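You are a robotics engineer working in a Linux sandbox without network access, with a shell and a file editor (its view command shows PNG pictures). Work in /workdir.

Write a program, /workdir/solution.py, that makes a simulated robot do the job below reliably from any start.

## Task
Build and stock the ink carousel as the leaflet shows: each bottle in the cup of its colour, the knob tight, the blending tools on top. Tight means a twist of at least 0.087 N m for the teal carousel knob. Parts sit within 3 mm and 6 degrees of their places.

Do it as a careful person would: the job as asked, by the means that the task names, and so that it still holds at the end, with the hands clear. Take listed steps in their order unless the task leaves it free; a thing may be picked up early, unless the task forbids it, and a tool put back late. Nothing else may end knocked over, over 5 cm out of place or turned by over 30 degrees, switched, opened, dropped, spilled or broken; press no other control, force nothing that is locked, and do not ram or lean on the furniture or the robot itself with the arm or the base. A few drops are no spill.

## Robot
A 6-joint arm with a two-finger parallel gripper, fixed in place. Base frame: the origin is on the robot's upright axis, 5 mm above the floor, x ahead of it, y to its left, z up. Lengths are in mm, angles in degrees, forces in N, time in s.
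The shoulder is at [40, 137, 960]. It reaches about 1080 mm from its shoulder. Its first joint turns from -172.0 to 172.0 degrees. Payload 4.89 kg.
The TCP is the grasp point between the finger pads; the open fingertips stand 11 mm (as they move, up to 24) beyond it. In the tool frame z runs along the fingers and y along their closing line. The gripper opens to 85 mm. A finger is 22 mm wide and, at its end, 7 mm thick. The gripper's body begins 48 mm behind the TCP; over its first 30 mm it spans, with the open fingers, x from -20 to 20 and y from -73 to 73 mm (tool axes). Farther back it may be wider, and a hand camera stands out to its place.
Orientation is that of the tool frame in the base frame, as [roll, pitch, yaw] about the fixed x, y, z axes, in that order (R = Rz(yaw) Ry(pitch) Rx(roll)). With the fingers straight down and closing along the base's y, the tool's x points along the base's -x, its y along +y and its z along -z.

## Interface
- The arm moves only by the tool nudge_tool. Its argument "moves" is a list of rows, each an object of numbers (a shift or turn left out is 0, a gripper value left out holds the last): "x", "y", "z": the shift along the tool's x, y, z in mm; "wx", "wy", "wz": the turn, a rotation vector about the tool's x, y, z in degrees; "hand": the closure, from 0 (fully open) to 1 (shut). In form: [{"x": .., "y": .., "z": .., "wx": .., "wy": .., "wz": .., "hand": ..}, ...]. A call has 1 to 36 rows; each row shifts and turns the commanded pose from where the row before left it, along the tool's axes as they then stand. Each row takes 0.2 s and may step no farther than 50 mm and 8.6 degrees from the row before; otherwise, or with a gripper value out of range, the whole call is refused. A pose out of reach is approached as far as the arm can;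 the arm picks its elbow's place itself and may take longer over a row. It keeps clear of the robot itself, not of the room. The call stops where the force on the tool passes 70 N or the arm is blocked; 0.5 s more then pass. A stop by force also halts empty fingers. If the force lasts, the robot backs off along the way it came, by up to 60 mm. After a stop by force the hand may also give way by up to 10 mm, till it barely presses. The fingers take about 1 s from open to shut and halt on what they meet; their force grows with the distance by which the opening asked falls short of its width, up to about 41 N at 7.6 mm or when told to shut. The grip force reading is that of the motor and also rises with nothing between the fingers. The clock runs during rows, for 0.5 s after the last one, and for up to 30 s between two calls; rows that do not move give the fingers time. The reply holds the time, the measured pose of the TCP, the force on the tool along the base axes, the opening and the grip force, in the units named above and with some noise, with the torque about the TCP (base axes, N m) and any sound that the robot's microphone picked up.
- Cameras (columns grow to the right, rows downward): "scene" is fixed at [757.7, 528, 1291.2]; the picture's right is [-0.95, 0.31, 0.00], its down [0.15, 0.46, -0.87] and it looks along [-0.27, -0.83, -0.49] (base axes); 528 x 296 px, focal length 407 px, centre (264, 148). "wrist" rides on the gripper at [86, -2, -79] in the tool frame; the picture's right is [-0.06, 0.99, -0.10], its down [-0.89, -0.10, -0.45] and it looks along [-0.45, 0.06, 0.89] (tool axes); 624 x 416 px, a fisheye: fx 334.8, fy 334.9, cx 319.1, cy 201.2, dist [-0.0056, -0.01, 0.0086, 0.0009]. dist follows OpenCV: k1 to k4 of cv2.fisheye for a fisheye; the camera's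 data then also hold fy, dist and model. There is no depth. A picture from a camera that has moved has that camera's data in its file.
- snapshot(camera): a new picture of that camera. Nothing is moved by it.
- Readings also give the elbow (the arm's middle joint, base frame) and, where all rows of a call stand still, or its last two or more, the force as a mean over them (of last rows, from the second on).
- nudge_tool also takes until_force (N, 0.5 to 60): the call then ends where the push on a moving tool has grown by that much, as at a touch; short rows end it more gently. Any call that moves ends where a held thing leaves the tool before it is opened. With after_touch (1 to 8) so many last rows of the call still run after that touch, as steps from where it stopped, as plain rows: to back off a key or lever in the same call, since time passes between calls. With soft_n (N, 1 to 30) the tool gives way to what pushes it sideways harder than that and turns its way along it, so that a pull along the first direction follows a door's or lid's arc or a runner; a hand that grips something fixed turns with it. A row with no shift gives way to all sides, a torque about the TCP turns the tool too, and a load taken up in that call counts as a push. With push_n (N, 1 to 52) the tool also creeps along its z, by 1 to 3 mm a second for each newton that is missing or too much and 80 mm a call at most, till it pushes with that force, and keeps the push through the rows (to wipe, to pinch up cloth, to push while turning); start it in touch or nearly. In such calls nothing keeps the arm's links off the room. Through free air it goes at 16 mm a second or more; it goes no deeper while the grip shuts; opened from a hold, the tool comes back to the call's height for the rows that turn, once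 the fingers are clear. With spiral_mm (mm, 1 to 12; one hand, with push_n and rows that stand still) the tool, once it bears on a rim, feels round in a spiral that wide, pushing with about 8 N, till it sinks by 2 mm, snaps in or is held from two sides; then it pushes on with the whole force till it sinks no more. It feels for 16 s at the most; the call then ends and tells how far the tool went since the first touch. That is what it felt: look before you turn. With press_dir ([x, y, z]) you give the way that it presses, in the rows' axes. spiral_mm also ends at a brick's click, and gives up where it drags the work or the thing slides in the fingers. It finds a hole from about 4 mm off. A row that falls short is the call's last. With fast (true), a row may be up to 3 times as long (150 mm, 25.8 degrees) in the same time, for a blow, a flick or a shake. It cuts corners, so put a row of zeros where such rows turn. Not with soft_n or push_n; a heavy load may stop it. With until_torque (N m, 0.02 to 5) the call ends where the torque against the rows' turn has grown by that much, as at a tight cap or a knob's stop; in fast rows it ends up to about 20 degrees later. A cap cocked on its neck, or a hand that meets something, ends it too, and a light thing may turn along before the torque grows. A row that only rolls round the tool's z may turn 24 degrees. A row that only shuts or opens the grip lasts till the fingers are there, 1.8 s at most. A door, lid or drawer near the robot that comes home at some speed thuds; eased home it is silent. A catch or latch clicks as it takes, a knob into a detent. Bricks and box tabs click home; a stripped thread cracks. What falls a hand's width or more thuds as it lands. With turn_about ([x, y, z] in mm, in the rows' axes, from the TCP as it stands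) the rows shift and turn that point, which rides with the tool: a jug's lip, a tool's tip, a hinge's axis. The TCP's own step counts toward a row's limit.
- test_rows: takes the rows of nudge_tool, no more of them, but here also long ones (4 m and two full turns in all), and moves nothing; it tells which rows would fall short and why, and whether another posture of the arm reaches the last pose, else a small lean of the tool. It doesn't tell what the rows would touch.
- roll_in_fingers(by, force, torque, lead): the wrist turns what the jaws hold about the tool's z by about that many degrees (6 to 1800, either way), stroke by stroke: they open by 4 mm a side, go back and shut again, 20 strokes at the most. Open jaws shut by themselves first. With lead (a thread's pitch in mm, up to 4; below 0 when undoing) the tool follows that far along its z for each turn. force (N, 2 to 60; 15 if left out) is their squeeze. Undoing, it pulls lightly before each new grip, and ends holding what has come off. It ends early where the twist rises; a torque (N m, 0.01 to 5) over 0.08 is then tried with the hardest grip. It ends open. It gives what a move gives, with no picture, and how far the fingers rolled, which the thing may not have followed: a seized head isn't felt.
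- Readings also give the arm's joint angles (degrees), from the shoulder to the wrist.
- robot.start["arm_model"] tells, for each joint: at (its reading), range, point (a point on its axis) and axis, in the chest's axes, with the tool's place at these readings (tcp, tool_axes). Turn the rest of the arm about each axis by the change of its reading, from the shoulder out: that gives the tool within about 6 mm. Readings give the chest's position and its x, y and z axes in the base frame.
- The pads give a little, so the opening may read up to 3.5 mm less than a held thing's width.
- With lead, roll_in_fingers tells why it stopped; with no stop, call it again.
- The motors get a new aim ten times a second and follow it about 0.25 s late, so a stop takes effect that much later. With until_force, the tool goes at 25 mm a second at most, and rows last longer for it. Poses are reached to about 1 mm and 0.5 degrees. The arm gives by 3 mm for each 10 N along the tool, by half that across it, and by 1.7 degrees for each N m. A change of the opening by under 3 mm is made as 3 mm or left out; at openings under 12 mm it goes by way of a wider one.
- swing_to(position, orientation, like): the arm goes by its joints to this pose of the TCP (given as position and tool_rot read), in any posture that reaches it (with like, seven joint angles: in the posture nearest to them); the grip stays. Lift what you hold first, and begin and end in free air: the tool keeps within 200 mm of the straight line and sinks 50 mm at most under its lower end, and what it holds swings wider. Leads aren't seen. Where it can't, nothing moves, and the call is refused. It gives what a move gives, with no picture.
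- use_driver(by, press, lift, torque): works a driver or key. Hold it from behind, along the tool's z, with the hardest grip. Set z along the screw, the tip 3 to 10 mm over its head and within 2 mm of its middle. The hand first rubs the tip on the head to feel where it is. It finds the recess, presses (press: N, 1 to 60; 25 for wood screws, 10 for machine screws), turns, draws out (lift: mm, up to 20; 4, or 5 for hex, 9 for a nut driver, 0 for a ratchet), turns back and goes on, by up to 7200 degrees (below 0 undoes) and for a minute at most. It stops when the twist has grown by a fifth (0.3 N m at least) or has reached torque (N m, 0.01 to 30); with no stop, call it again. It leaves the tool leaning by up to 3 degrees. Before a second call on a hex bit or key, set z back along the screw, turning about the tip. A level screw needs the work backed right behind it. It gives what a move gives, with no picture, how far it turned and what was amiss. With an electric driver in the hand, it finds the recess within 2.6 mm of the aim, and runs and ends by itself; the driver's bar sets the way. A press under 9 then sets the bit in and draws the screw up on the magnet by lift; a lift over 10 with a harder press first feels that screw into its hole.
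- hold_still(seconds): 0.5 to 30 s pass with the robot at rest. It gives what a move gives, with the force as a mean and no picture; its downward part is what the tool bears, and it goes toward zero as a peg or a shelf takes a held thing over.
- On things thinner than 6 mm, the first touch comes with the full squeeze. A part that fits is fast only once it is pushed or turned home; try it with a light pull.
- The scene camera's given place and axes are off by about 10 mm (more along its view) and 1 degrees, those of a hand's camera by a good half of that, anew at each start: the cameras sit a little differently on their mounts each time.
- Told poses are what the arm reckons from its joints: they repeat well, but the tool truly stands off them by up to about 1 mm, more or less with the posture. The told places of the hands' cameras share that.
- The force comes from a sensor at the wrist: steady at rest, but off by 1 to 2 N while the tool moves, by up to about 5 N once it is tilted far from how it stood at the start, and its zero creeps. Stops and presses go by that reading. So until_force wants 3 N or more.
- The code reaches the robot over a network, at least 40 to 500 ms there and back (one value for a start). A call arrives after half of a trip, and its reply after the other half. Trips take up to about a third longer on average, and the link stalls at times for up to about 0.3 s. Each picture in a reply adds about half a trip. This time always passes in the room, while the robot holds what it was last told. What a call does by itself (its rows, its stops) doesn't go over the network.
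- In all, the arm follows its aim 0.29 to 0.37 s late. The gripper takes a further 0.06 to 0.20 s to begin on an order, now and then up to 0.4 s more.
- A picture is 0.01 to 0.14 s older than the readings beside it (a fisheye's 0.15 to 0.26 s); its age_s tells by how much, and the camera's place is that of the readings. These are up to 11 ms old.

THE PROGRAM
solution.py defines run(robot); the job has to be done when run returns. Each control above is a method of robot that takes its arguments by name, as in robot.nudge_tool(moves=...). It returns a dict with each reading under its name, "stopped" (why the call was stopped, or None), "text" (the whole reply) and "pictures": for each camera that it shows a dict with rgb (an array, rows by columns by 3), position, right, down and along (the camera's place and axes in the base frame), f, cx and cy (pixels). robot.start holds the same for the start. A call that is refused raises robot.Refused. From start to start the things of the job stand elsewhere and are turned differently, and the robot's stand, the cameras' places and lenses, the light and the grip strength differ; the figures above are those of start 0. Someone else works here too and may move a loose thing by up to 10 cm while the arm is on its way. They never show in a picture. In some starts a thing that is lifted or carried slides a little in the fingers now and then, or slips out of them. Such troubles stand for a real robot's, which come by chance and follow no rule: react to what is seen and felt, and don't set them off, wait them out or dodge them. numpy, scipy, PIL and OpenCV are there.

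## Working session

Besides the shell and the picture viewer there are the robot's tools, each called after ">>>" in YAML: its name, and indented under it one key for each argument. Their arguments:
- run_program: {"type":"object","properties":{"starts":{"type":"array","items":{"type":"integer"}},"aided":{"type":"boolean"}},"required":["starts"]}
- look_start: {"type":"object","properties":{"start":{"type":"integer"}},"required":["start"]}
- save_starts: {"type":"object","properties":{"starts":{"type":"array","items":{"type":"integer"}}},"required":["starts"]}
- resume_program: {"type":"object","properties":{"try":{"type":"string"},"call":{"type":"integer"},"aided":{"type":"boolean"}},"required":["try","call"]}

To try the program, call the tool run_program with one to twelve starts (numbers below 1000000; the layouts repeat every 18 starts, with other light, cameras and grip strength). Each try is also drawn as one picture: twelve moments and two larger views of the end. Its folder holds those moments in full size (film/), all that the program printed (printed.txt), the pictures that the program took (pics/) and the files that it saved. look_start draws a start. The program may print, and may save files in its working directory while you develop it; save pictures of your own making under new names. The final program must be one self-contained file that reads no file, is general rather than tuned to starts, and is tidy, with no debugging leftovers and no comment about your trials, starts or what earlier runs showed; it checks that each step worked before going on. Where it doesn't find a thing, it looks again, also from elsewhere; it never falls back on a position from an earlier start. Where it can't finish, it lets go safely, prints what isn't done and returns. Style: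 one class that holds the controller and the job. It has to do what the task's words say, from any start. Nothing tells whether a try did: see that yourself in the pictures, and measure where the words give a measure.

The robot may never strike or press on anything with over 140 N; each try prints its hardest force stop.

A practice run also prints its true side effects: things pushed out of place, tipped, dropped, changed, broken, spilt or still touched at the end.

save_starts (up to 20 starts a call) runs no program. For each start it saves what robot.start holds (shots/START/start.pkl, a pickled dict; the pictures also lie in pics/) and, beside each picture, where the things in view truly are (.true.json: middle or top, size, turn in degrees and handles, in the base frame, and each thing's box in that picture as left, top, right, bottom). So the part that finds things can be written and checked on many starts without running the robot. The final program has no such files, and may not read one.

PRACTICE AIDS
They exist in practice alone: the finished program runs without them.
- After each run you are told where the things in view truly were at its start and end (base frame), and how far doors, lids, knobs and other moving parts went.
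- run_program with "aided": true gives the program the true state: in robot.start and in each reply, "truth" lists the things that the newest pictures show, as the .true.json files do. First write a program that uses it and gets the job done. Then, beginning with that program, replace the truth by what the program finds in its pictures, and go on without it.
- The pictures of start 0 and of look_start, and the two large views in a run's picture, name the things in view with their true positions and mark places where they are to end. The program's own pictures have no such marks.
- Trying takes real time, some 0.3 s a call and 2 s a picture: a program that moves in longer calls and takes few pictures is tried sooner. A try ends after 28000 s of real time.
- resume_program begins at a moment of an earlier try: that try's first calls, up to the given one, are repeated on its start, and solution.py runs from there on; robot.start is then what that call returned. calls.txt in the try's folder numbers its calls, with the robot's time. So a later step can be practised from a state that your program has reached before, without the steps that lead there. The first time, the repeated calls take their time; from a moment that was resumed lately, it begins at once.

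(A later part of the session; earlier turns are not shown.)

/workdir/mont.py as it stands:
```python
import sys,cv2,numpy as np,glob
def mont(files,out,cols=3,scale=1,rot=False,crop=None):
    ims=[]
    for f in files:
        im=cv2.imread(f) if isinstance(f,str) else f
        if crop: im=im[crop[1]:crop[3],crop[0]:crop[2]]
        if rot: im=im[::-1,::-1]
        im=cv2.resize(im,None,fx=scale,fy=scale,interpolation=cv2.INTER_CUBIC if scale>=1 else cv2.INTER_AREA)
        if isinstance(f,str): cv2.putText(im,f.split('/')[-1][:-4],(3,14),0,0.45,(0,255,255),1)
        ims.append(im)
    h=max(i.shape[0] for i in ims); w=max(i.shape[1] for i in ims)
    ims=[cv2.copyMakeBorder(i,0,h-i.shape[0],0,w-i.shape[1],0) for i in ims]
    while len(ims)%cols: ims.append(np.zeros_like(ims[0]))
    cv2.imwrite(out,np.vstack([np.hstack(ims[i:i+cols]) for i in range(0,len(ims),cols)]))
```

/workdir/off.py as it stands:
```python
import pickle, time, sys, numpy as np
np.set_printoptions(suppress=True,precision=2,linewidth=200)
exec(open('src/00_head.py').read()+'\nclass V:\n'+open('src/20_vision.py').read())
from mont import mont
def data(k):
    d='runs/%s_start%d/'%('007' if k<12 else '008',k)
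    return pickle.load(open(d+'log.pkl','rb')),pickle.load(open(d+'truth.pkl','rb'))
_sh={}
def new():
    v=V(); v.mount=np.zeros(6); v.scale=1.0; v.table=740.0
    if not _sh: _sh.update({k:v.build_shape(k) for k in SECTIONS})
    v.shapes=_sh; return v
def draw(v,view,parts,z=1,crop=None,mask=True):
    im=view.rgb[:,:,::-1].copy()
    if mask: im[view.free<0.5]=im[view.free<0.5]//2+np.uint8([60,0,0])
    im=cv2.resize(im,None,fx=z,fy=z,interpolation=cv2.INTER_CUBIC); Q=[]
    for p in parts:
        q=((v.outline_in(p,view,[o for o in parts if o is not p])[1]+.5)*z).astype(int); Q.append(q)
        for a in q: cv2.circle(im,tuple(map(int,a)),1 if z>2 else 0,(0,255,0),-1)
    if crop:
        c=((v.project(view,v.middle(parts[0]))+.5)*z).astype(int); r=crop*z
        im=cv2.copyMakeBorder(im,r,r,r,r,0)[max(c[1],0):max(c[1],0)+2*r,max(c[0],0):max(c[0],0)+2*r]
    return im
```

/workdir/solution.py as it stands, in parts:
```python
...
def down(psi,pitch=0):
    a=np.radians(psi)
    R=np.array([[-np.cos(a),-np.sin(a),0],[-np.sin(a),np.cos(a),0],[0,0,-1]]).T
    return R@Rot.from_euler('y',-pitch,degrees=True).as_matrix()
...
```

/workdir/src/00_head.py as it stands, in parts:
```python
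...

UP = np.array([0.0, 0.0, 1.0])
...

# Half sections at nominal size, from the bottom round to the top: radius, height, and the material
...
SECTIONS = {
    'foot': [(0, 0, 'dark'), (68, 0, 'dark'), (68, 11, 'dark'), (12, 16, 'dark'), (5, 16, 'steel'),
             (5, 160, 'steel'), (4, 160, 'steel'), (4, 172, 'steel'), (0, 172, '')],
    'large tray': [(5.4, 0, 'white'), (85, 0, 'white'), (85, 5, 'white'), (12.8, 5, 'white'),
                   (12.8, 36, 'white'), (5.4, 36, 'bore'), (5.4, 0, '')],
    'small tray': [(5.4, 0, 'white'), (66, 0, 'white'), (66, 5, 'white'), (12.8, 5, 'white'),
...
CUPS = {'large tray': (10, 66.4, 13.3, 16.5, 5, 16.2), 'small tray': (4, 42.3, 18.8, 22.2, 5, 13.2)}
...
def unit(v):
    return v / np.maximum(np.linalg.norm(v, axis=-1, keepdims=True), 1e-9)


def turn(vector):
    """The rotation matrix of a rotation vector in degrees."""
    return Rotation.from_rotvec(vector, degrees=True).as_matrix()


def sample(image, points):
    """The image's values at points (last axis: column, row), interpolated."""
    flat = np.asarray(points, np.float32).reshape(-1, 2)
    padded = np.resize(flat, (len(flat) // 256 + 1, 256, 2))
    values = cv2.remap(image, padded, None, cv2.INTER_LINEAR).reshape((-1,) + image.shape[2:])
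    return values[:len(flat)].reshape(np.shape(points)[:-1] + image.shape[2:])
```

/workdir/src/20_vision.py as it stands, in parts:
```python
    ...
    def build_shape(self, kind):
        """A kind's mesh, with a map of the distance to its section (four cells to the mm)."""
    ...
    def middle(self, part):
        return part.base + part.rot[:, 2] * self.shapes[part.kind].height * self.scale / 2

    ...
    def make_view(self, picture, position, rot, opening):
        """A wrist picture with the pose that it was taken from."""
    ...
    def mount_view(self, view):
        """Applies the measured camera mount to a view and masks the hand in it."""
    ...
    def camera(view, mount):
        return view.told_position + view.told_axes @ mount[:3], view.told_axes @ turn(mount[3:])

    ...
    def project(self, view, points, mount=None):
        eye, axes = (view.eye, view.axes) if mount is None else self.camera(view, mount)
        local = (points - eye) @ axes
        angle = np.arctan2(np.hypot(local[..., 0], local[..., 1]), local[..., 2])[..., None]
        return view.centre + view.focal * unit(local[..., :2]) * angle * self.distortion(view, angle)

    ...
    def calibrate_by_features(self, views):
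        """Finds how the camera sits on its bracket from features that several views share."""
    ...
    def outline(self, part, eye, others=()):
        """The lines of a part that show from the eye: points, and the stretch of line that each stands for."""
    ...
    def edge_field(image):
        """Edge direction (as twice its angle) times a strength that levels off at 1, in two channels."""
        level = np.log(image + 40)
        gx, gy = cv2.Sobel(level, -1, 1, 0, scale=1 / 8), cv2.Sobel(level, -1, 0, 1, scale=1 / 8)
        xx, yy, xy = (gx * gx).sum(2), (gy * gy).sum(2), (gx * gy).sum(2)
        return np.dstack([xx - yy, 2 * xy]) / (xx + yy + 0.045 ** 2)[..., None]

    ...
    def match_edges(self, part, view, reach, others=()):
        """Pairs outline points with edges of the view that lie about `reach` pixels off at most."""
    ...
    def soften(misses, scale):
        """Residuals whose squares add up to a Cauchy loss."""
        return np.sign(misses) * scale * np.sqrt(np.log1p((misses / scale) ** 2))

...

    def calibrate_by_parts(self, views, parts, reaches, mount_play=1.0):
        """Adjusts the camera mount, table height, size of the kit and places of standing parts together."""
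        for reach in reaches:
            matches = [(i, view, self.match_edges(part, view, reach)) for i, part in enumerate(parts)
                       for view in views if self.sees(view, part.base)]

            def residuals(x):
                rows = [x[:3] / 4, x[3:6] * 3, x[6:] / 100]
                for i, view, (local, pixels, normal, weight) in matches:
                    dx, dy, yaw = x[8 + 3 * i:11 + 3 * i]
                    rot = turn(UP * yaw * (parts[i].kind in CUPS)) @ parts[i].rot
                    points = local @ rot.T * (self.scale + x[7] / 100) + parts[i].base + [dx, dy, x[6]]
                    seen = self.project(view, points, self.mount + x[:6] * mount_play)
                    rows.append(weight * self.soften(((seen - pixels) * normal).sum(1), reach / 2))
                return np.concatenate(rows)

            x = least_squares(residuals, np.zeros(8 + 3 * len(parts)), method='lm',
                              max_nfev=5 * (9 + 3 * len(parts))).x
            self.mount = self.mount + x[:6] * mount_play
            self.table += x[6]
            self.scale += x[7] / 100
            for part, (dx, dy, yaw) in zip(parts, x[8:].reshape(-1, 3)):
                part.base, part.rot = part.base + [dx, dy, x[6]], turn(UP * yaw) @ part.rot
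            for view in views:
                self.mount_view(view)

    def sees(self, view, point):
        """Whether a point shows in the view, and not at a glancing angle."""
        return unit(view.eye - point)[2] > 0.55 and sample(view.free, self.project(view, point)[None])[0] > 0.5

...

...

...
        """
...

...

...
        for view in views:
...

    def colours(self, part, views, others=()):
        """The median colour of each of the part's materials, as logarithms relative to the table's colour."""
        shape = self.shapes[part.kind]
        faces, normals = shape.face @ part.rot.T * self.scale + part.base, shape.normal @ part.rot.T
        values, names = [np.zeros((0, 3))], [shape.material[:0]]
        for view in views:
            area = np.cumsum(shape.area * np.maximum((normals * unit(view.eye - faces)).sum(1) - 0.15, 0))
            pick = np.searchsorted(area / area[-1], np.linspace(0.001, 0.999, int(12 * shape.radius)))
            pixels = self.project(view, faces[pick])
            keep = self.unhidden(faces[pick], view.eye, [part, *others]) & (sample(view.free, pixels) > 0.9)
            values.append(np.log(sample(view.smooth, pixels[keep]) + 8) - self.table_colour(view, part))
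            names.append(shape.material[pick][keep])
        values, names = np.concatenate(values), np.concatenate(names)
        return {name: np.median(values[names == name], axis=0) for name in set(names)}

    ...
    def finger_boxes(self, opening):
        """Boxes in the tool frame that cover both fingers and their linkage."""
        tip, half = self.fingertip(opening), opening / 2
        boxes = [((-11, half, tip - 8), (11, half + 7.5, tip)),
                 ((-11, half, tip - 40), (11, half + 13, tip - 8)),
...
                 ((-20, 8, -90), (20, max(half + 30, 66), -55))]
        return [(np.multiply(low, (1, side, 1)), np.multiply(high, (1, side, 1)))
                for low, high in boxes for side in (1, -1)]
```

View /workdir/v/a.png

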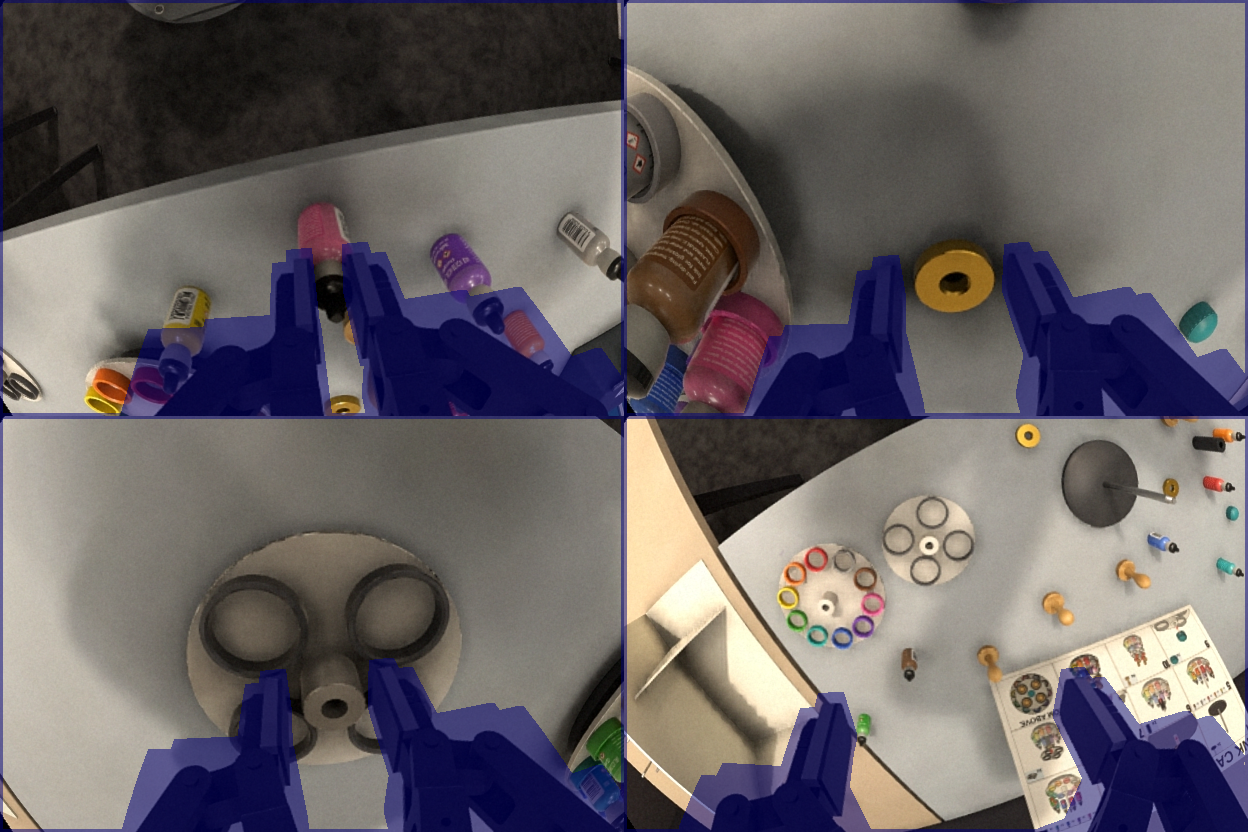

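```bash
cd /workdir && python - <<'EOF'
s=open('src/20_vision.py').read()
a=s.index("    def from_above("); b=s.index("    def colours(")
s=s[:a]+'''    def polar_edges(self, view):
        """The view's edges on the table's plane, by distance and bearing from the spot below the camera.

        Entry [d, b] holds the whole circle at distance d, beginning at bearing b.
        """
        if getattr(view, 'polar_height', None) != self.table:
            view.cell = (view.eye[2] - self.table) / 360
            x, y = np.meshgrid(*[np.arange(-RANGES, RANGES + 1, 8) * view.cell] * 2)
            pixels = self.project(view, np.dstack([x + view.eye[0], y + view.eye[1], np.full(x.shape, self.table)]))
            pixels = sample(pixels.astype(np.float32), np.dstack(np.meshgrid(*[np.arange(2 * RANGES) / 8] * 2)))
            plan = self.edge_field(sample(view.smooth, pixels)) * sample(view.free, pixels)[..., None]
            bearing = np.exp(2j * np.pi * np.arange(BEARINGS) / BEARINGS).astype(np.complex64)
            spots = np.arange(RANGES)[:, None] * bearing
            field = sample(cv2.GaussianBlur(plan, (0, 0), 0.8), np.dstack([spots.real, spots.imag]) + RANGES)
            field = np.tile((field[..., 0] + 1j * field[..., 1]) / bearing ** 2, 2)
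            view.polar = np.lib.stride_tricks.sliding_window_view(field, BEARINGS, axis=1)
            view.polar_height = self.table
        return view.polar

    def resting(self, kind, place, tilt=0.0, yaw=0.0):
        """A part that rests on the table with its middle over a place."""
        rot = turn(UP * yaw) @ turn([0, tilt, 0])
        shape = self.shapes[kind]
        base = np.r_[np.subtract(place[:2], rot[:2, 2] * shape.height * self.scale / 2),
                     self.table - (shape.edge @ rot[2]).min() * self.scale]
        return Record(kind=kind, base=base, rot=rot)

    def likeness_maps(self, kind, tilt, yaws, views, grid):
        """For each yaw and each place of a grid, how well the views' edges fit a part that rests there."""
        total, weight = np.zeros((len(yaws),) + grid.shape, np.float32), np.zeros(grid.shape, np.float32)
        height = self.middle(self.resting(kind, (0, 0), tilt))[2]
        templates = {}
        for view in views:
            polar, drop = self.polar_edges(view), view.eye[2] - self.table
            scores = np.zeros((len(yaws), RANGES // 2, BEARINGS), np.float32)
            for k, yaw in enumerate(yaws):
                for row in range(RANGES // 2):
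                    key = (k, round(row * view.cell / 6) * 12, round(drop / 20) * 20)
                    if key not in templates:
                        points, along = self.outline(self.resting(kind, (0, 0), tilt, yaw),
                                                     np.array([-key[1], 0, self.table + key[2]]))
                        seen = np.cumsum(np.linalg.norm(np.cross(along, [-key[1], 0, key[2]]), axis=1))
                        pick = np.searchsorted(seen / seen[-1], np.arange(0.5, 56) / 56)
                        templates[key] = np.array([points[pick], points[pick] + along[pick] / 10]).T
                    x, y, z = templates[key]
                    spot, beside = ((x / view.cell + 2 * row + 1j * y / view.cell) * drop / (view.eye[2] - z)).T
                    if abs(spot).max() > RANGES - 1:
                        break
                    fits = -np.exp(-2j * np.angle((beside - spot) / spot)).astype(np.complex64) / len(spot)
                    scores[k, row] = (fits @ polar[np.round(abs(spot)).astype(int), np.round(
                        np.angle(spot) * BEARINGS / (2 * np.pi)).astype(int) % BEARINGS]).real
            place = grid - complex(*view.eye[:2])
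            near = abs(place) < (row - 1) * 2 * view.cell
            place = place[near]
            pixels = self.project(view, np.c_[grid[near].real, grid[near].imag, np.full(len(place), height)])
            share = np.clip(sample(cv2.blur(view.free, (41, 41), borderType=0), pixels) * 3 - 2, 0, 1)
            where = np.c_[np.angle(place) / (2 * np.pi) % 1 * (BEARINGS - 1), abs(place) / (2 * view.cell)]
            found = np.array([sample(s, where) for s in scores])
            lead = np.round(np.degrees(np.angle(place)) / (yaws[1] if len(yaws) > 1 else 1)).astype(int)
            total[:, near] += share * np.take_along_axis(found, (np.arange(len(yaws))[:, None] - lead) % len(yaws), 0)
            weight[near] += share
        return total / (weight + 0.3)

    def candidates(self, kind, views, count, tilt=0.0, around=None, span=150):
        """The places where the views' edges fit a part of this kind best, on the whole table or round a place."""
        low, high = WORKSPACE if around is None else (around[:2] - span, around[:2] + span)
        grid = np.arange(low[0], high[0], 2.0) + 1j * np.arange(low[1], high[1], 2.0)[:, None]
        if 0 < tilt < 180:
            yaws = np.arange(0, 360, 10.0)
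        else:
            yaws = np.arange(12) * 30 / CUPS[kind][0] if kind in CUPS else [0.0]
        maps = self.likeness_maps(kind, tilt, yaws, views, grid)
        best, found = maps.max(0), []
        while len(found) < count and best.max() > 0.05:
            row, column = np.unravel_index(best.argmax(), best.shape)
            place = grid[row, column]
            found.append(self.resting(kind, (place.real, place.imag), tilt, yaws[maps[:, row, column].argmax()]))
            found[-1].merit = float(best.max())
            cv2.circle(best, (int(column), int(row)), 6, 0, -1)
        return found

'''+s[b:]
s=s.replace("""                 ((-14, half + 2, tip - 52), (14, half + 33, tip - 38)),
                 ((-20, half * 0.7 + 2, -55), (20, max(half + 33, 55), tip - 48)),
""","""                 ((-11, half + 2, tip - 52), (11, half + 31, tip - 40)),
                 ((-20, half * 0.8 + 2, -55), (20, half + 13, tip - 45)),
                 ((-14, half + 10, -55), (14, max(half + 33, 48), tip - 52)),
""").replace("((-20, 8, -90), (20, max(half + 30, 66), -55))]","((-20, 8, -90), (20, max(half + 30, 66), -55))]")
open('src/20_vision.py','w').write(s)
h=open('src/00_head.py').read()
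h=h.replace("UP = np.array([0.0, 0.0, 1.0])\n","UP = np.array([0.0, 0.0, 1.0])\nWORKSPACE = ((-350, -1150), (1150, 600))     # corners of the area that is searched for parts\nRANGES, BEARINGS = 440, 1200                 # cells of the polar grid that a view is searched on\n")
h=h.replace("from scipy.signal import fftconvolve\n","")
open('src/00_head.py','w').write(h)
EOF
cat > t3.py <<'EOF'
from off import *
for k in map(int,sys.argv[1:]):
    L,T=data(k); v=new(); views=[v.make_view(c,c['p'],c['R'],c['w']) for c in L]
    v.calibrate_by_features(views); views=views[:11]
    Z=T[0]['foot_top_z'][0]; s=T[0]['size'][2]/172
    def near(p):
        d=[np.linalg.norm(np.array(t['centre'][:2])-p.base[:2]) for t in T]; i=np.argmin(d)
        return '%s%.0f'%(T[i]['name'].split()[1][:3],d[i]) if d[i]<15 else '-'
    for z in (728,734,740,746,752):
        v.table=z; t=time.time(); C=v.candidates('bottle',views,12); print(k,Z,z,round(time.time()-t,1),' '.join('%.2f%s'%(p.merit,near(p)) for p in C))
    v.table=Z; v.scale=s
    for kind in SECTIONS:
        t=time.time(); C=v.candidates(kind,views,14 if kind=='bottle' else 7); print(kind,round(time.time()-t,1),' '.join('%.2f%s'%(p.merit,near(p)) for p in C))
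EOF
export OMP_NUM_THREADS=1 OPENBLAS_NUM_THREADS=1; python t3.py 0 12 > /tmp/a & python t3.py 16 7 > /tmp/b; wait; cat /tmp/a /tmp/b
```

```text
0 735.0 728 1.7 0.56red2 0.55pur1 0.54yel2 0.54ora2 0.49pin2 0.48spa2 0.47blu3 0.46bro2 0.44gre3 0.43tea3 0.40gre1 0.31-
0 735.0 734 1.5 0.58ora1 0.57yel2 0.55red2 0.53spa0 0.53pur1 0.51bro3 0.48blu3 0.47pin3 0.46tea2 0.45gre1 0.43gre4 0.33-
0 735.0 740 1.5 0.54spa2 0.51yel2 0.45ora1 0.43pin3 0.43pur1 0.40red2 0.37bro3 0.37blu3 0.36- 0.35- 0.34- 0.34gre1
0 735.0 746 1.5 0.46spa2 0.39pin3 0.38yel1 0.33- 0.32- 0.32pur1 0.30- 0.29gli6 0.29- 0.28- 0.27ora1 0.27-
0 735.0 752 1.5 0.37spa2 0.32yel3 0.32pin4 0.31- 0.31- 0.29- 0.27gli6 0.25- 0.25- 0.23- 0.23- 0.22-
foot 1.5 0.69foo2 0.25car3 0.23foo10 0.21foo12 0.20foo12 0.18- 0.18foo14
large tray 6.9 0.55car2 0.18- 0.18- 0.16- 0.16- 0.15- 0.15-
small tray 4.8 0.61car1 0.29- 0.28- 0.24- 0.24- 0.20- 0.19foo3
ring 0.6 0.70gli0 0.67gli1 0.57- 0.57- 0.56- 0.56- 0.53-
spacer 0.5 0.70spa2 0.39ora1 0.37red2 0.35pur1 0.34yel5 0.34tea2 0.33-
knob 0.5 0.75- 0.71- 0.70gli1 0.67- 0.66- 0.66- 0.66-
bottle 0.5 0.62ora1 0.61red2 0.59pur1 0.59yel2 0.54blu3 0.54bro3 0.53spa2 0.53gre4 0.52pin0 0.52tea2 0.47gre1 0.30- 0.29- 0.28-
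tool 0.5 0.57- 0.56- 0.55- 0.53- 0.40gli3 0.37spa4 0.37-
12 731.0 728 1.5 0.53red2 0.51yel4 0.48spa5 0.47ora4 0.44pin2 0.44gre3 0.43bro4 0.41blu2 0.41pur3 0.37tea4 0.35gre4 0.32-
12 731.0 734 1.5 0.52spa3 0.46red2 0.44yel2 0.39ora3 0.38gre2 0.36blu3 0.36pin2 0.34bro2 0.33pur3 0.32- 0.32- 0.31-
12 731.0 740 1.5 0.44spa4 0.33yel4 0.32- 0.32red2 0.32- 0.31- 0.30ora3 0.30- 0.29- 0.28pin1 0.26gre4 0.26bro2
12 731.0 746 1.5 0.36spa4 0.28- 0.27- 0.27- 0.26- 0.25- 0.25- 0.24- 0.24- 0.24- 0.24- 0.23-
12 731.0 752 1.4 0.29- 0.29spa2 0.26- 0.25- 0.24- 0.24- 0.24- 0.22- 0.21- 0.21- 0.21- 0.21-
foot 1.4 0.68foo2 0.27car3 0.25- 0.20foo10 0.19foo14 0.19foo13 0.19-
large tray 10.9 0.56car3 0.15- 0.14- 0.14- 0.14- 0.13- 0.13-
small tray 6.6 0.61car3 0.27- 0.27- 0.27- 0.27- 0.22foo2 0.18car11
ring 0.5 0.64gli2 0.63gli3 0.56- 0.56- 0.53- 0.50- 0.50-
spacer 0.5 0.64spa3 0.38yel2 0.35blu2 0.34red2 0.32ora4 0.31gre3 0.31pur3
knob 0.5 0.72- 0.67gli3 0.67gli1 0.66- 0.65- 0.63- 0.61-
bottle 0.5 0.59red2 0.57yel2 0.51ora4 0.50spa3 0.50pur3 0.49blu2 0.48pin2 0.48bro2 0.48gre3 0.40gre4 0.40tea2 0.29- 0.29- 0.28-
tool 0.5 0.53- 0.53- 0.53- 0.51- 0.35- 0.35gli2 0.33gli1
16 730.0 728 1.7 0.58red1 0.54tea1 0.54ora2 0.53yel3 0.52blu3 0.50spa2 0.50gre4 0.49bro4 0.47gre3 0.45pin2 0.45pur3 0.28-
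16 730.0 734 1.6 0.62red1 0.59tea1 0.59ora2 0.58blu1 0.58yel1 0.55bro2 0.53gre2 0.53pin1 0.53gre3 0.53spa2 0.46pur3 0.29-
16 730.0 740 1.7 0.53ora2 0.51red1 0.50spa2 0.49blu1 0.48yel1 0.46tea1 0.46pur9 0.44gre1 0.42bro2 0.42pin1 0.40gre2 0.27-
16 730.0 746 1.5 0.48- 0.47spa2 0.44ora1 0.40red1 0.37yel1 0.36tea1 0.35blu1 0.34gre2 0.32bro0 0.29gre2 0.28pin2 0.27-
16 730.0 752 1.5 0.46- 0.43spa2 0.43ora4 0.33red1 0.28tea1 0.26- 0.25gre2 0.25ora9 0.24- 0.24red11 0.23- 0.23-
foot 1.4 0.71foo0 0.24foo13 0.23foo12 0.22foo12 0.19foo12 0.18- 0.17-
large tray 6.8 0.53car1 0.18car12 0.14- 0.14- 0.14- 0.14- 0.13-
small tray 4.8 0.57car1 0.30- 0.28- 0.26- 0.25- 0.23car11 0.22foo2
ring 0.6 0.71gli1 0.64gli1 0.56- 0.56- 0.55- 0.55- 0.53-
spacer 0.5 0.71spa2 0.39red1 0.37blu3 0.37ora3 0.36tea1 0.35gre2 0.33yel3
knob 0.5 0.76gli1 0.73gli1 0.72- 0.70- 0.68- 0.67- 0.66-
bottle 0.4 0.64red1 0.62tea1 0.60blu1 0.58ora2 0.58yel1 0.58gre2 0.56bro2 0.55spa2 0.54pin1 0.54gre3 0.48pur1 0.27- 0.27- 0.26-
tool 0.4 0.59- 0.57- 0.56- 0.56- 0.39gli1 0.38spa4 0.36-
7 747.0 728 1.7 0.30spa4 0.29gre4 0.28gre2 0.28bro4 0.28yel4 0.27car1 0.27blu2 0.26ora5 0.26pur1 0.25red4 0.25tea1 0.25-
7 747.0 734 1.7 0.40blu1 0.40gre1 0.38yel2 0.38ora1 0.37spa4 0.37tea1 0.37gre2 0.35pur1 0.35bro2 0.32red2 0.31pin1 0.30-
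7 747.0 740 1.6 0.57gre1 0.56blu1 0.54yel2 0.53ora1 0.52tea1 0.50pur1 0.49bro2 0.48spa1 0.47gre2 0.45red1 0.45pin1 0.29-
7 747.0 746 1.6 0.56gre2 0.56tea1 0.53blu2 0.53yel3 0.52pur1 0.52bro2 0.52red4 0.51ora3 0.49spa2 0.49gre3 0.49pin1 0.32-
7 747.0 752 1.4 0.46spa2 0.42yel4 0.41gre2 0.41bro2 0.40blu2 0.39pur1 0.39tea1 0.39red4 0.38pin1 0.38gre3 0.37ora3 0.33-
foot 1.4 0.71foo1 0.25foo14 0.24car2 0.22foo12 0.21foo14 0.19- 0.18-
large tray 10.5 0.56car2 0.15- 0.15- 0.15- 0.14- 0.14- 0.14-
small tray 6.2 0.63car2 0.28- 0.27- 0.27- 0.27- 0.21foo1 0.19car10
ring 0.5 0.62gli3 0.60gli2 0.56- 0.55- 0.55- 0.54- 0.53-
spacer 0.4 0.66spa2 0.36red4 0.35blu2 0.34gre2 0.34gre3 0.33tea1 0.33ora3
knob 0.5 0.76- 0.71- 0.71- 0.69- 0.67- 0.67- 0.66-
bottle 0.4 0.58tea1 0.58gre2 0.56yel3 0.56pur1 0.56blu2 0.54red4 0.54bro2 0.52ora3 0.51gre3 0.51pin1 0.48spa2 0.30- 0.30- 0.27-
tool 0.5 0.59- 0.59- 0.55- 0.54- 0.38gli2 0.34- 0.33-
```

```bash
cd /workdir
cat > src/10_motion.py <<'EOF'

class CarouselBuilder:
    """The controller and the job."""

    def __init__(self, robot):
        self.robot = robot
        self.shapes = {kind: self.build_shape(kind) for kind in SECTIONS}
        self.mount = np.zeros(6)    # the wrist camera's shift and turn from its told place
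        self.scale = 1.0            # the kit's size against nominal
        self.table = float(np.mean(TABLE_HEIGHTS))
        self.parts = []
        self.held = self.in_hand = None
        self.read(robot.start)

    # ---------------------------------------------------------------- the arm

    def read(self, reply):
        self.position = np.array(reply['position'], float)
        self.rot = Rotation.from_euler('xyz', reply['tool_rot'], degrees=True).as_matrix()
        self.opening = reply['grip_width']
        self.reply = reply

    def nudge(self, rows, **options):
        """Runs rows; tells whether all of them were carried out."""
        for first in range(0, len(rows), 36):
            self.read(self.robot.nudge_tool(moves=rows[first:first + 36], **options))
            if self.reply['stopped'] or 'out of reach' in self.reply['text']:
                return False
        return True

    @staticmethod
    def posture(position, rot):
        """The arm's chain of joints for a tool pose, with its first and last joint angle and its spare reach."""
        wrist = position - rot[:, 2] * TOOL_LENGTH
        x, y = wrist[:2] - FIRST_AXIS[:2]
        swing = np.arctan2(y, x) - np.arcsin(min(WRIST_OFFSET / np.hypot(x, y), 1))
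        side = np.array([-np.sin(swing), np.cos(swing), 0])
        link = unit(np.cross(rot[:, 2], side))
        knuckle = wrist - link * WRIST_LINK
        forearm = knuckle - side * WRIST_OFFSET
        span = forearm - FIRST_AXIS
        length = min(np.linalg.norm(span), UPPER_ARM + FOREARM)
        ahead = (length ** 2 + UPPER_ARM ** 2 - FOREARM ** 2) / (2 * length)
        elbow = FIRST_AXIS + unit(span) * ahead + np.cross(unit(span), side) * np.sqrt(max(UPPER_ARM ** 2 - ahead ** 2, 0))
        return Record(chain=np.array([wrist, knuckle, forearm, elbow]), swing=np.degrees(swing),
                      roll=np.degrees(np.arctan2(link @ rot[:, 1], -link @ rot[:, 0])),
                      spare=UPPER_ARM + FOREARM - np.linalg.norm(span))

    def attitude(self, position, rot):
        """A tool orientation as heading (the one that the last joint allows) and lean about the tool's x and y."""
        lean = Rotation.align_vectors([[0, 0, 1]], [-rot[2]])[0]
        level = rot @ lean.inv().as_matrix()
        swing = self.posture(position, rot).swing
        heading = np.degrees(np.arctan2(-level[1, 0], -level[0, 0]))
        return np.r_[swing + wrap(heading - swing), lean.as_rotvec(degrees=True)[:2]]

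    def rows_through(self, poses, step=45.0, angle=8.0):
        """The rows that lead from the present pose through the given ones."""
        rows, position, rot = [], self.position, self.rot
        for goal, goal_rot in poses:
            begin, end = np.r_[position, self.attitude(position, rot)], np.r_[goal, self.attitude(goal, goal_rot)]
            change = end - begin
            count = max(np.linalg.norm(change[:3]) / step, (abs(change[3]) + np.linalg.norm(change[4:])) / angle)
            for state in np.linspace(begin, end, int(count) + 2)[1:]:
                next_rot = pointing(state[3]) @ turn([state[4], state[5], 0])
                row = np.r_[(state[:3] - position) @ rot, Rotation.from_matrix(rot.T @ next_rot).as_rotvec(degrees=True)]
                rows.append(dict(zip(('x', 'y', 'z', 'wx', 'wy', 'wz'), map(float, row))))
                position, rot = state[:3], next_rot
        return rows

    def reachable(self, poses):
        """Whether the arm can follow the way through these poses."""
        for coarseness in (1, 1.5, 2.2, 3.3, 5):
            rows = self.rows_through(poses, 60 * coarseness, 20 * coarseness)
            if len(rows) <= 36:
                try:
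                    return 'every row is in reach' in self.robot.test_rows(moves=rows)['text']
                except self.robot.Refused:
                    break
        return False

    def move(self, poses, step=45.0, **options):
        """Moves through poses and comes to rest; tells whether it got there."""
        return self.nudge(self.rows_through(poses, step) + [STILL, STILL], **options)

    def set_opening(self, width):
        self.nudge([{'hand': float(np.clip(1 - width / FULL_OPENING, 0, 1))}, STILL, STILL])

    def snap(self):
        return self.make_view(self.robot.snapshot(camera='wrist')['pictures']['wrist'],
                              self.position, self.rot, self.opening)

EOF
python - <<'EOF'
h=open('src/00_head.py').read()
h=h.replace("WORKSPACE = (","""STILL = {'x': 0.0}

# The robot.
FIRST_AXIS = np.array([60.0, 0.0, 960.0])
UPPER_ARM, FOREARM, WRIST_OFFSET, WRIST_LINK, TOOL_LENGTH = 425.0, 392.0, 134.0, 100.0, 242.0
FULL_OPENING = 85.2
CAMERA_IN_TOOL = np.array([81.0, 0.0, -77.0])

# The search.
TABLE_HEIGHTS = np.arange(716.0, 765.0, 6.0)
WORKSPACE = (""")
h=h.replace('''def sample(''','''def wrap(angle):
    return (angle + 180) % 360 - 180


def polar(radius, azimuth, height=0.0):
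    return turn(UP * azimuth)[:, 0] * radius + UP * height


def azimuth_of(point):
    return np.degrees(np.arctan2(point[1], point[0]))


def pointing(heading, pitch=0.0):
    """The tool with its fingers down, tipped toward the heading by the pitch; the camera trails behind."""
    return turn(UP * heading) @ np.diag([-1.0, 1.0, -1.0]) @ turn([0, -pitch, 0])


def sample(''')
open('src/00_head.py','w').write(h)
s=open('src/20_vision.py').read()
a=s.index("    def calibrate_by_parts("); b=s.index("    def sees(")
s=s[:a]+'''    def calibrate_by_parts(self, views, parts, reaches):
        """Adjusts the camera mount, table height, size of the kit and places of standing parts together."""
        yawing = np.array([part.kind in CUPS for part in parts])

        def residuals(x):
            rows = [x[:3] / 4, x[3:6] * 3, x[6:] / 100]
            dx, dy, yaw = x[8:].reshape(-1, 3).T
            bases = np.array([part.base for part in parts]) + np.c_[dx, dy, np.full(len(dx), x[6])]
            for view, (owner, offsets, pixels, normal, weight) in matches:
                offsets = offsets + np.cross(UP, offsets) * np.radians(yaw * yawing)[owner, None]
                seen = self.project(view, bases[owner] + offsets * (self.scale + x[7] / 100), self.mount + x[:6])
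                rows.append(weight * self.soften(((seen - pixels) * normal).sum(1), reach / 2))
            return np.concatenate(rows)

        for reach in reaches:
            matches = []
            for view in views:
                found = []
                for i, part in enumerate(parts):
                    if self.sees(view, part.base):
                        local, *rest = self.match_edges(part, view, reach)
                        found.append((np.full(len(local), i), local @ part.rot.T, *rest))
                if found:
                    matches.append((view, [np.concatenate(column) for column in zip(*found)]))
            x = least_squares(residuals, np.zeros(8 + 3 * len(parts)), method='lm',
                              max_nfev=4 * (9 + 3 * len(parts))).x
            self.mount, self.table, self.scale = self.mount + x[:6], self.table + x[6], self.scale + x[7] / 100
            for part, (dx, dy, yaw) in zip(parts, x[8:].reshape(-1, 3)):
                part.base, part.rot = part.base + [dx, dy, x[6]], turn(UP * yaw) @ part.rot
            for view in views:
                self.mount_view(view)

'''+s[b:]
open('src/20_vision.py','w').write(s)
EOF
cat > build.py <<'EOF'
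import glob,sys
s=''.join(open(f).read() for f in sorted(glob.glob('src/[0-9]*.py')))
for t in sys.argv[1:]: s+='\n\n'+open('src/%s.py'%t).read()
open('solution.py','w').write(s); compile(s,'solution.py','exec'); print(len(s.split('\n')),'lines')
EOF
cat > src/30_survey.py <<'EOF'
    # ---------------------------------------------------------------- taking stock

    def look_from(self, eye, rot):
        """A view from this camera place, reached high over everything; None if the arm can't get there."""
        goal = eye - rot @ CAMERA_IN_TOOL
        way = [(np.r_[self.position[:2], max(self.position[2], goal[2] - 60)], self.rot), (goal, rot)]
        apart = wrap(azimuth_of(goal) - azimuth_of(self.position))
        if abs(apart) > 50:
            between = azimuth_of(self.position) + apart / 2
            way.insert(1, (polar(600, between, goal[2]), pointing(between)))
        return self.snap() if self.reachable(way) and self.move(way) else None

    def survey(self, shift):
        """Views of the whole table: a near arc that looks outward and a far arc that looks down."""
        scene = self.robot.start['pictures']['scene']
        eye, along = np.array(scene['position']), np.array(scene['along'])
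        centre = azimuth_of(eye + along * (self.table - eye[2]) / along[2]) + shift
        ends = max(centre - 55, LAST_AZIMUTH), centre + 55
        stops = [(540, a, a + skew, pitch) for a, skew, pitch in
                 zip(np.linspace(*ends, 6), (0, -40, 40, -40, 40, -20), (-10, 5, 5, 5, 5, -10))]
        stops += [(850, a, a + 130, -20) for a in np.linspace(ends[1] - 8, ends[0] - 3, 6)]
        if azimuth_of(self.position) > centre:
            stops = stops[5::-1] + stops[:5:-1]
        views = []
        for radius, azimuth, heading, pitch in stops:
            for retreat in (0, 6, 12):
                view = self.look_from(polar(radius, azimuth + retreat, self.table + 415), pointing(heading + retreat, pitch))
                if view is not None:
                    views.append(view)
                    break
        return views

EOF
sed -i 's/^FULL_OPENING = 85.2/FULL_OPENING = 85.2\nLAST_AZIMUTH = -82.0    # farther clockwise the raised arm comes close to its own mast/' src/00_head.py
cat > src/dev_survey.py <<'EOF'
import pickle
def log(*a): print(*a,file=open('log.txt','a'))
class Dev(CarouselBuilder):
    pics=[]
    def snap(self):
        c=self.robot.snapshot(camera='wrist')['pictures']['wrist']
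        self.pics.append(dict(c,p=self.position,R=self.rot,w=self.opening))
        q=self.posture(self.position,self.rot)
        log(self.position,self.reply['joint angles'],round(q.swing,1),round(q.roll,1),round(q.spare),q.chain[-1].round(),self.reply['elbow'])
        return self.make_view(c,self.position,self.rot,self.opening)
    def reachable(self,w):
        r=super().reachable(w)
        if not r: log('unreachable',w[-1][0])
        return r
def run(robot):
    b=Dev(robot); b.survey(0); pickle.dump(b.pics,open('log.pkl','wb')); pickle.dump(robot.start['truth'],open('truth.pkl','wb'))
EOF
python build.py dev_survey; python -c "
from solution import *
b=CarouselBuilder.__new__(CarouselBuilder)
R=pointing(-50,30)@turn([10,0,0]); a=b.attitude(np.array([500,-300,900.]),R); print(a, abs(pointing(a[0])@turn([a[1],a[2],0])-R).max())
print(b.posture(np.array([518.2, -287.4, 912.1]),pointing(-35.2,38)))"
```

```text
654 lines
[-52.68582261   9.06548009 -30.14115921] 2.220446049250313e-16
namespace(chain=array([[ 396.45351865, -201.51730481, 1102.79860237],
       [ 346.04943882, -139.49903681, 1042.68900938],
       [ 242.06184687, -224.01282693, 1042.68900938],
       [ 112.6677129 ,  -64.803491  , 1376.71527398]]), swing=np.float64(-50.89821927127806), roll=np.float64(-12.487916314375559), spare=np.float64(516.7239020658146))
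```

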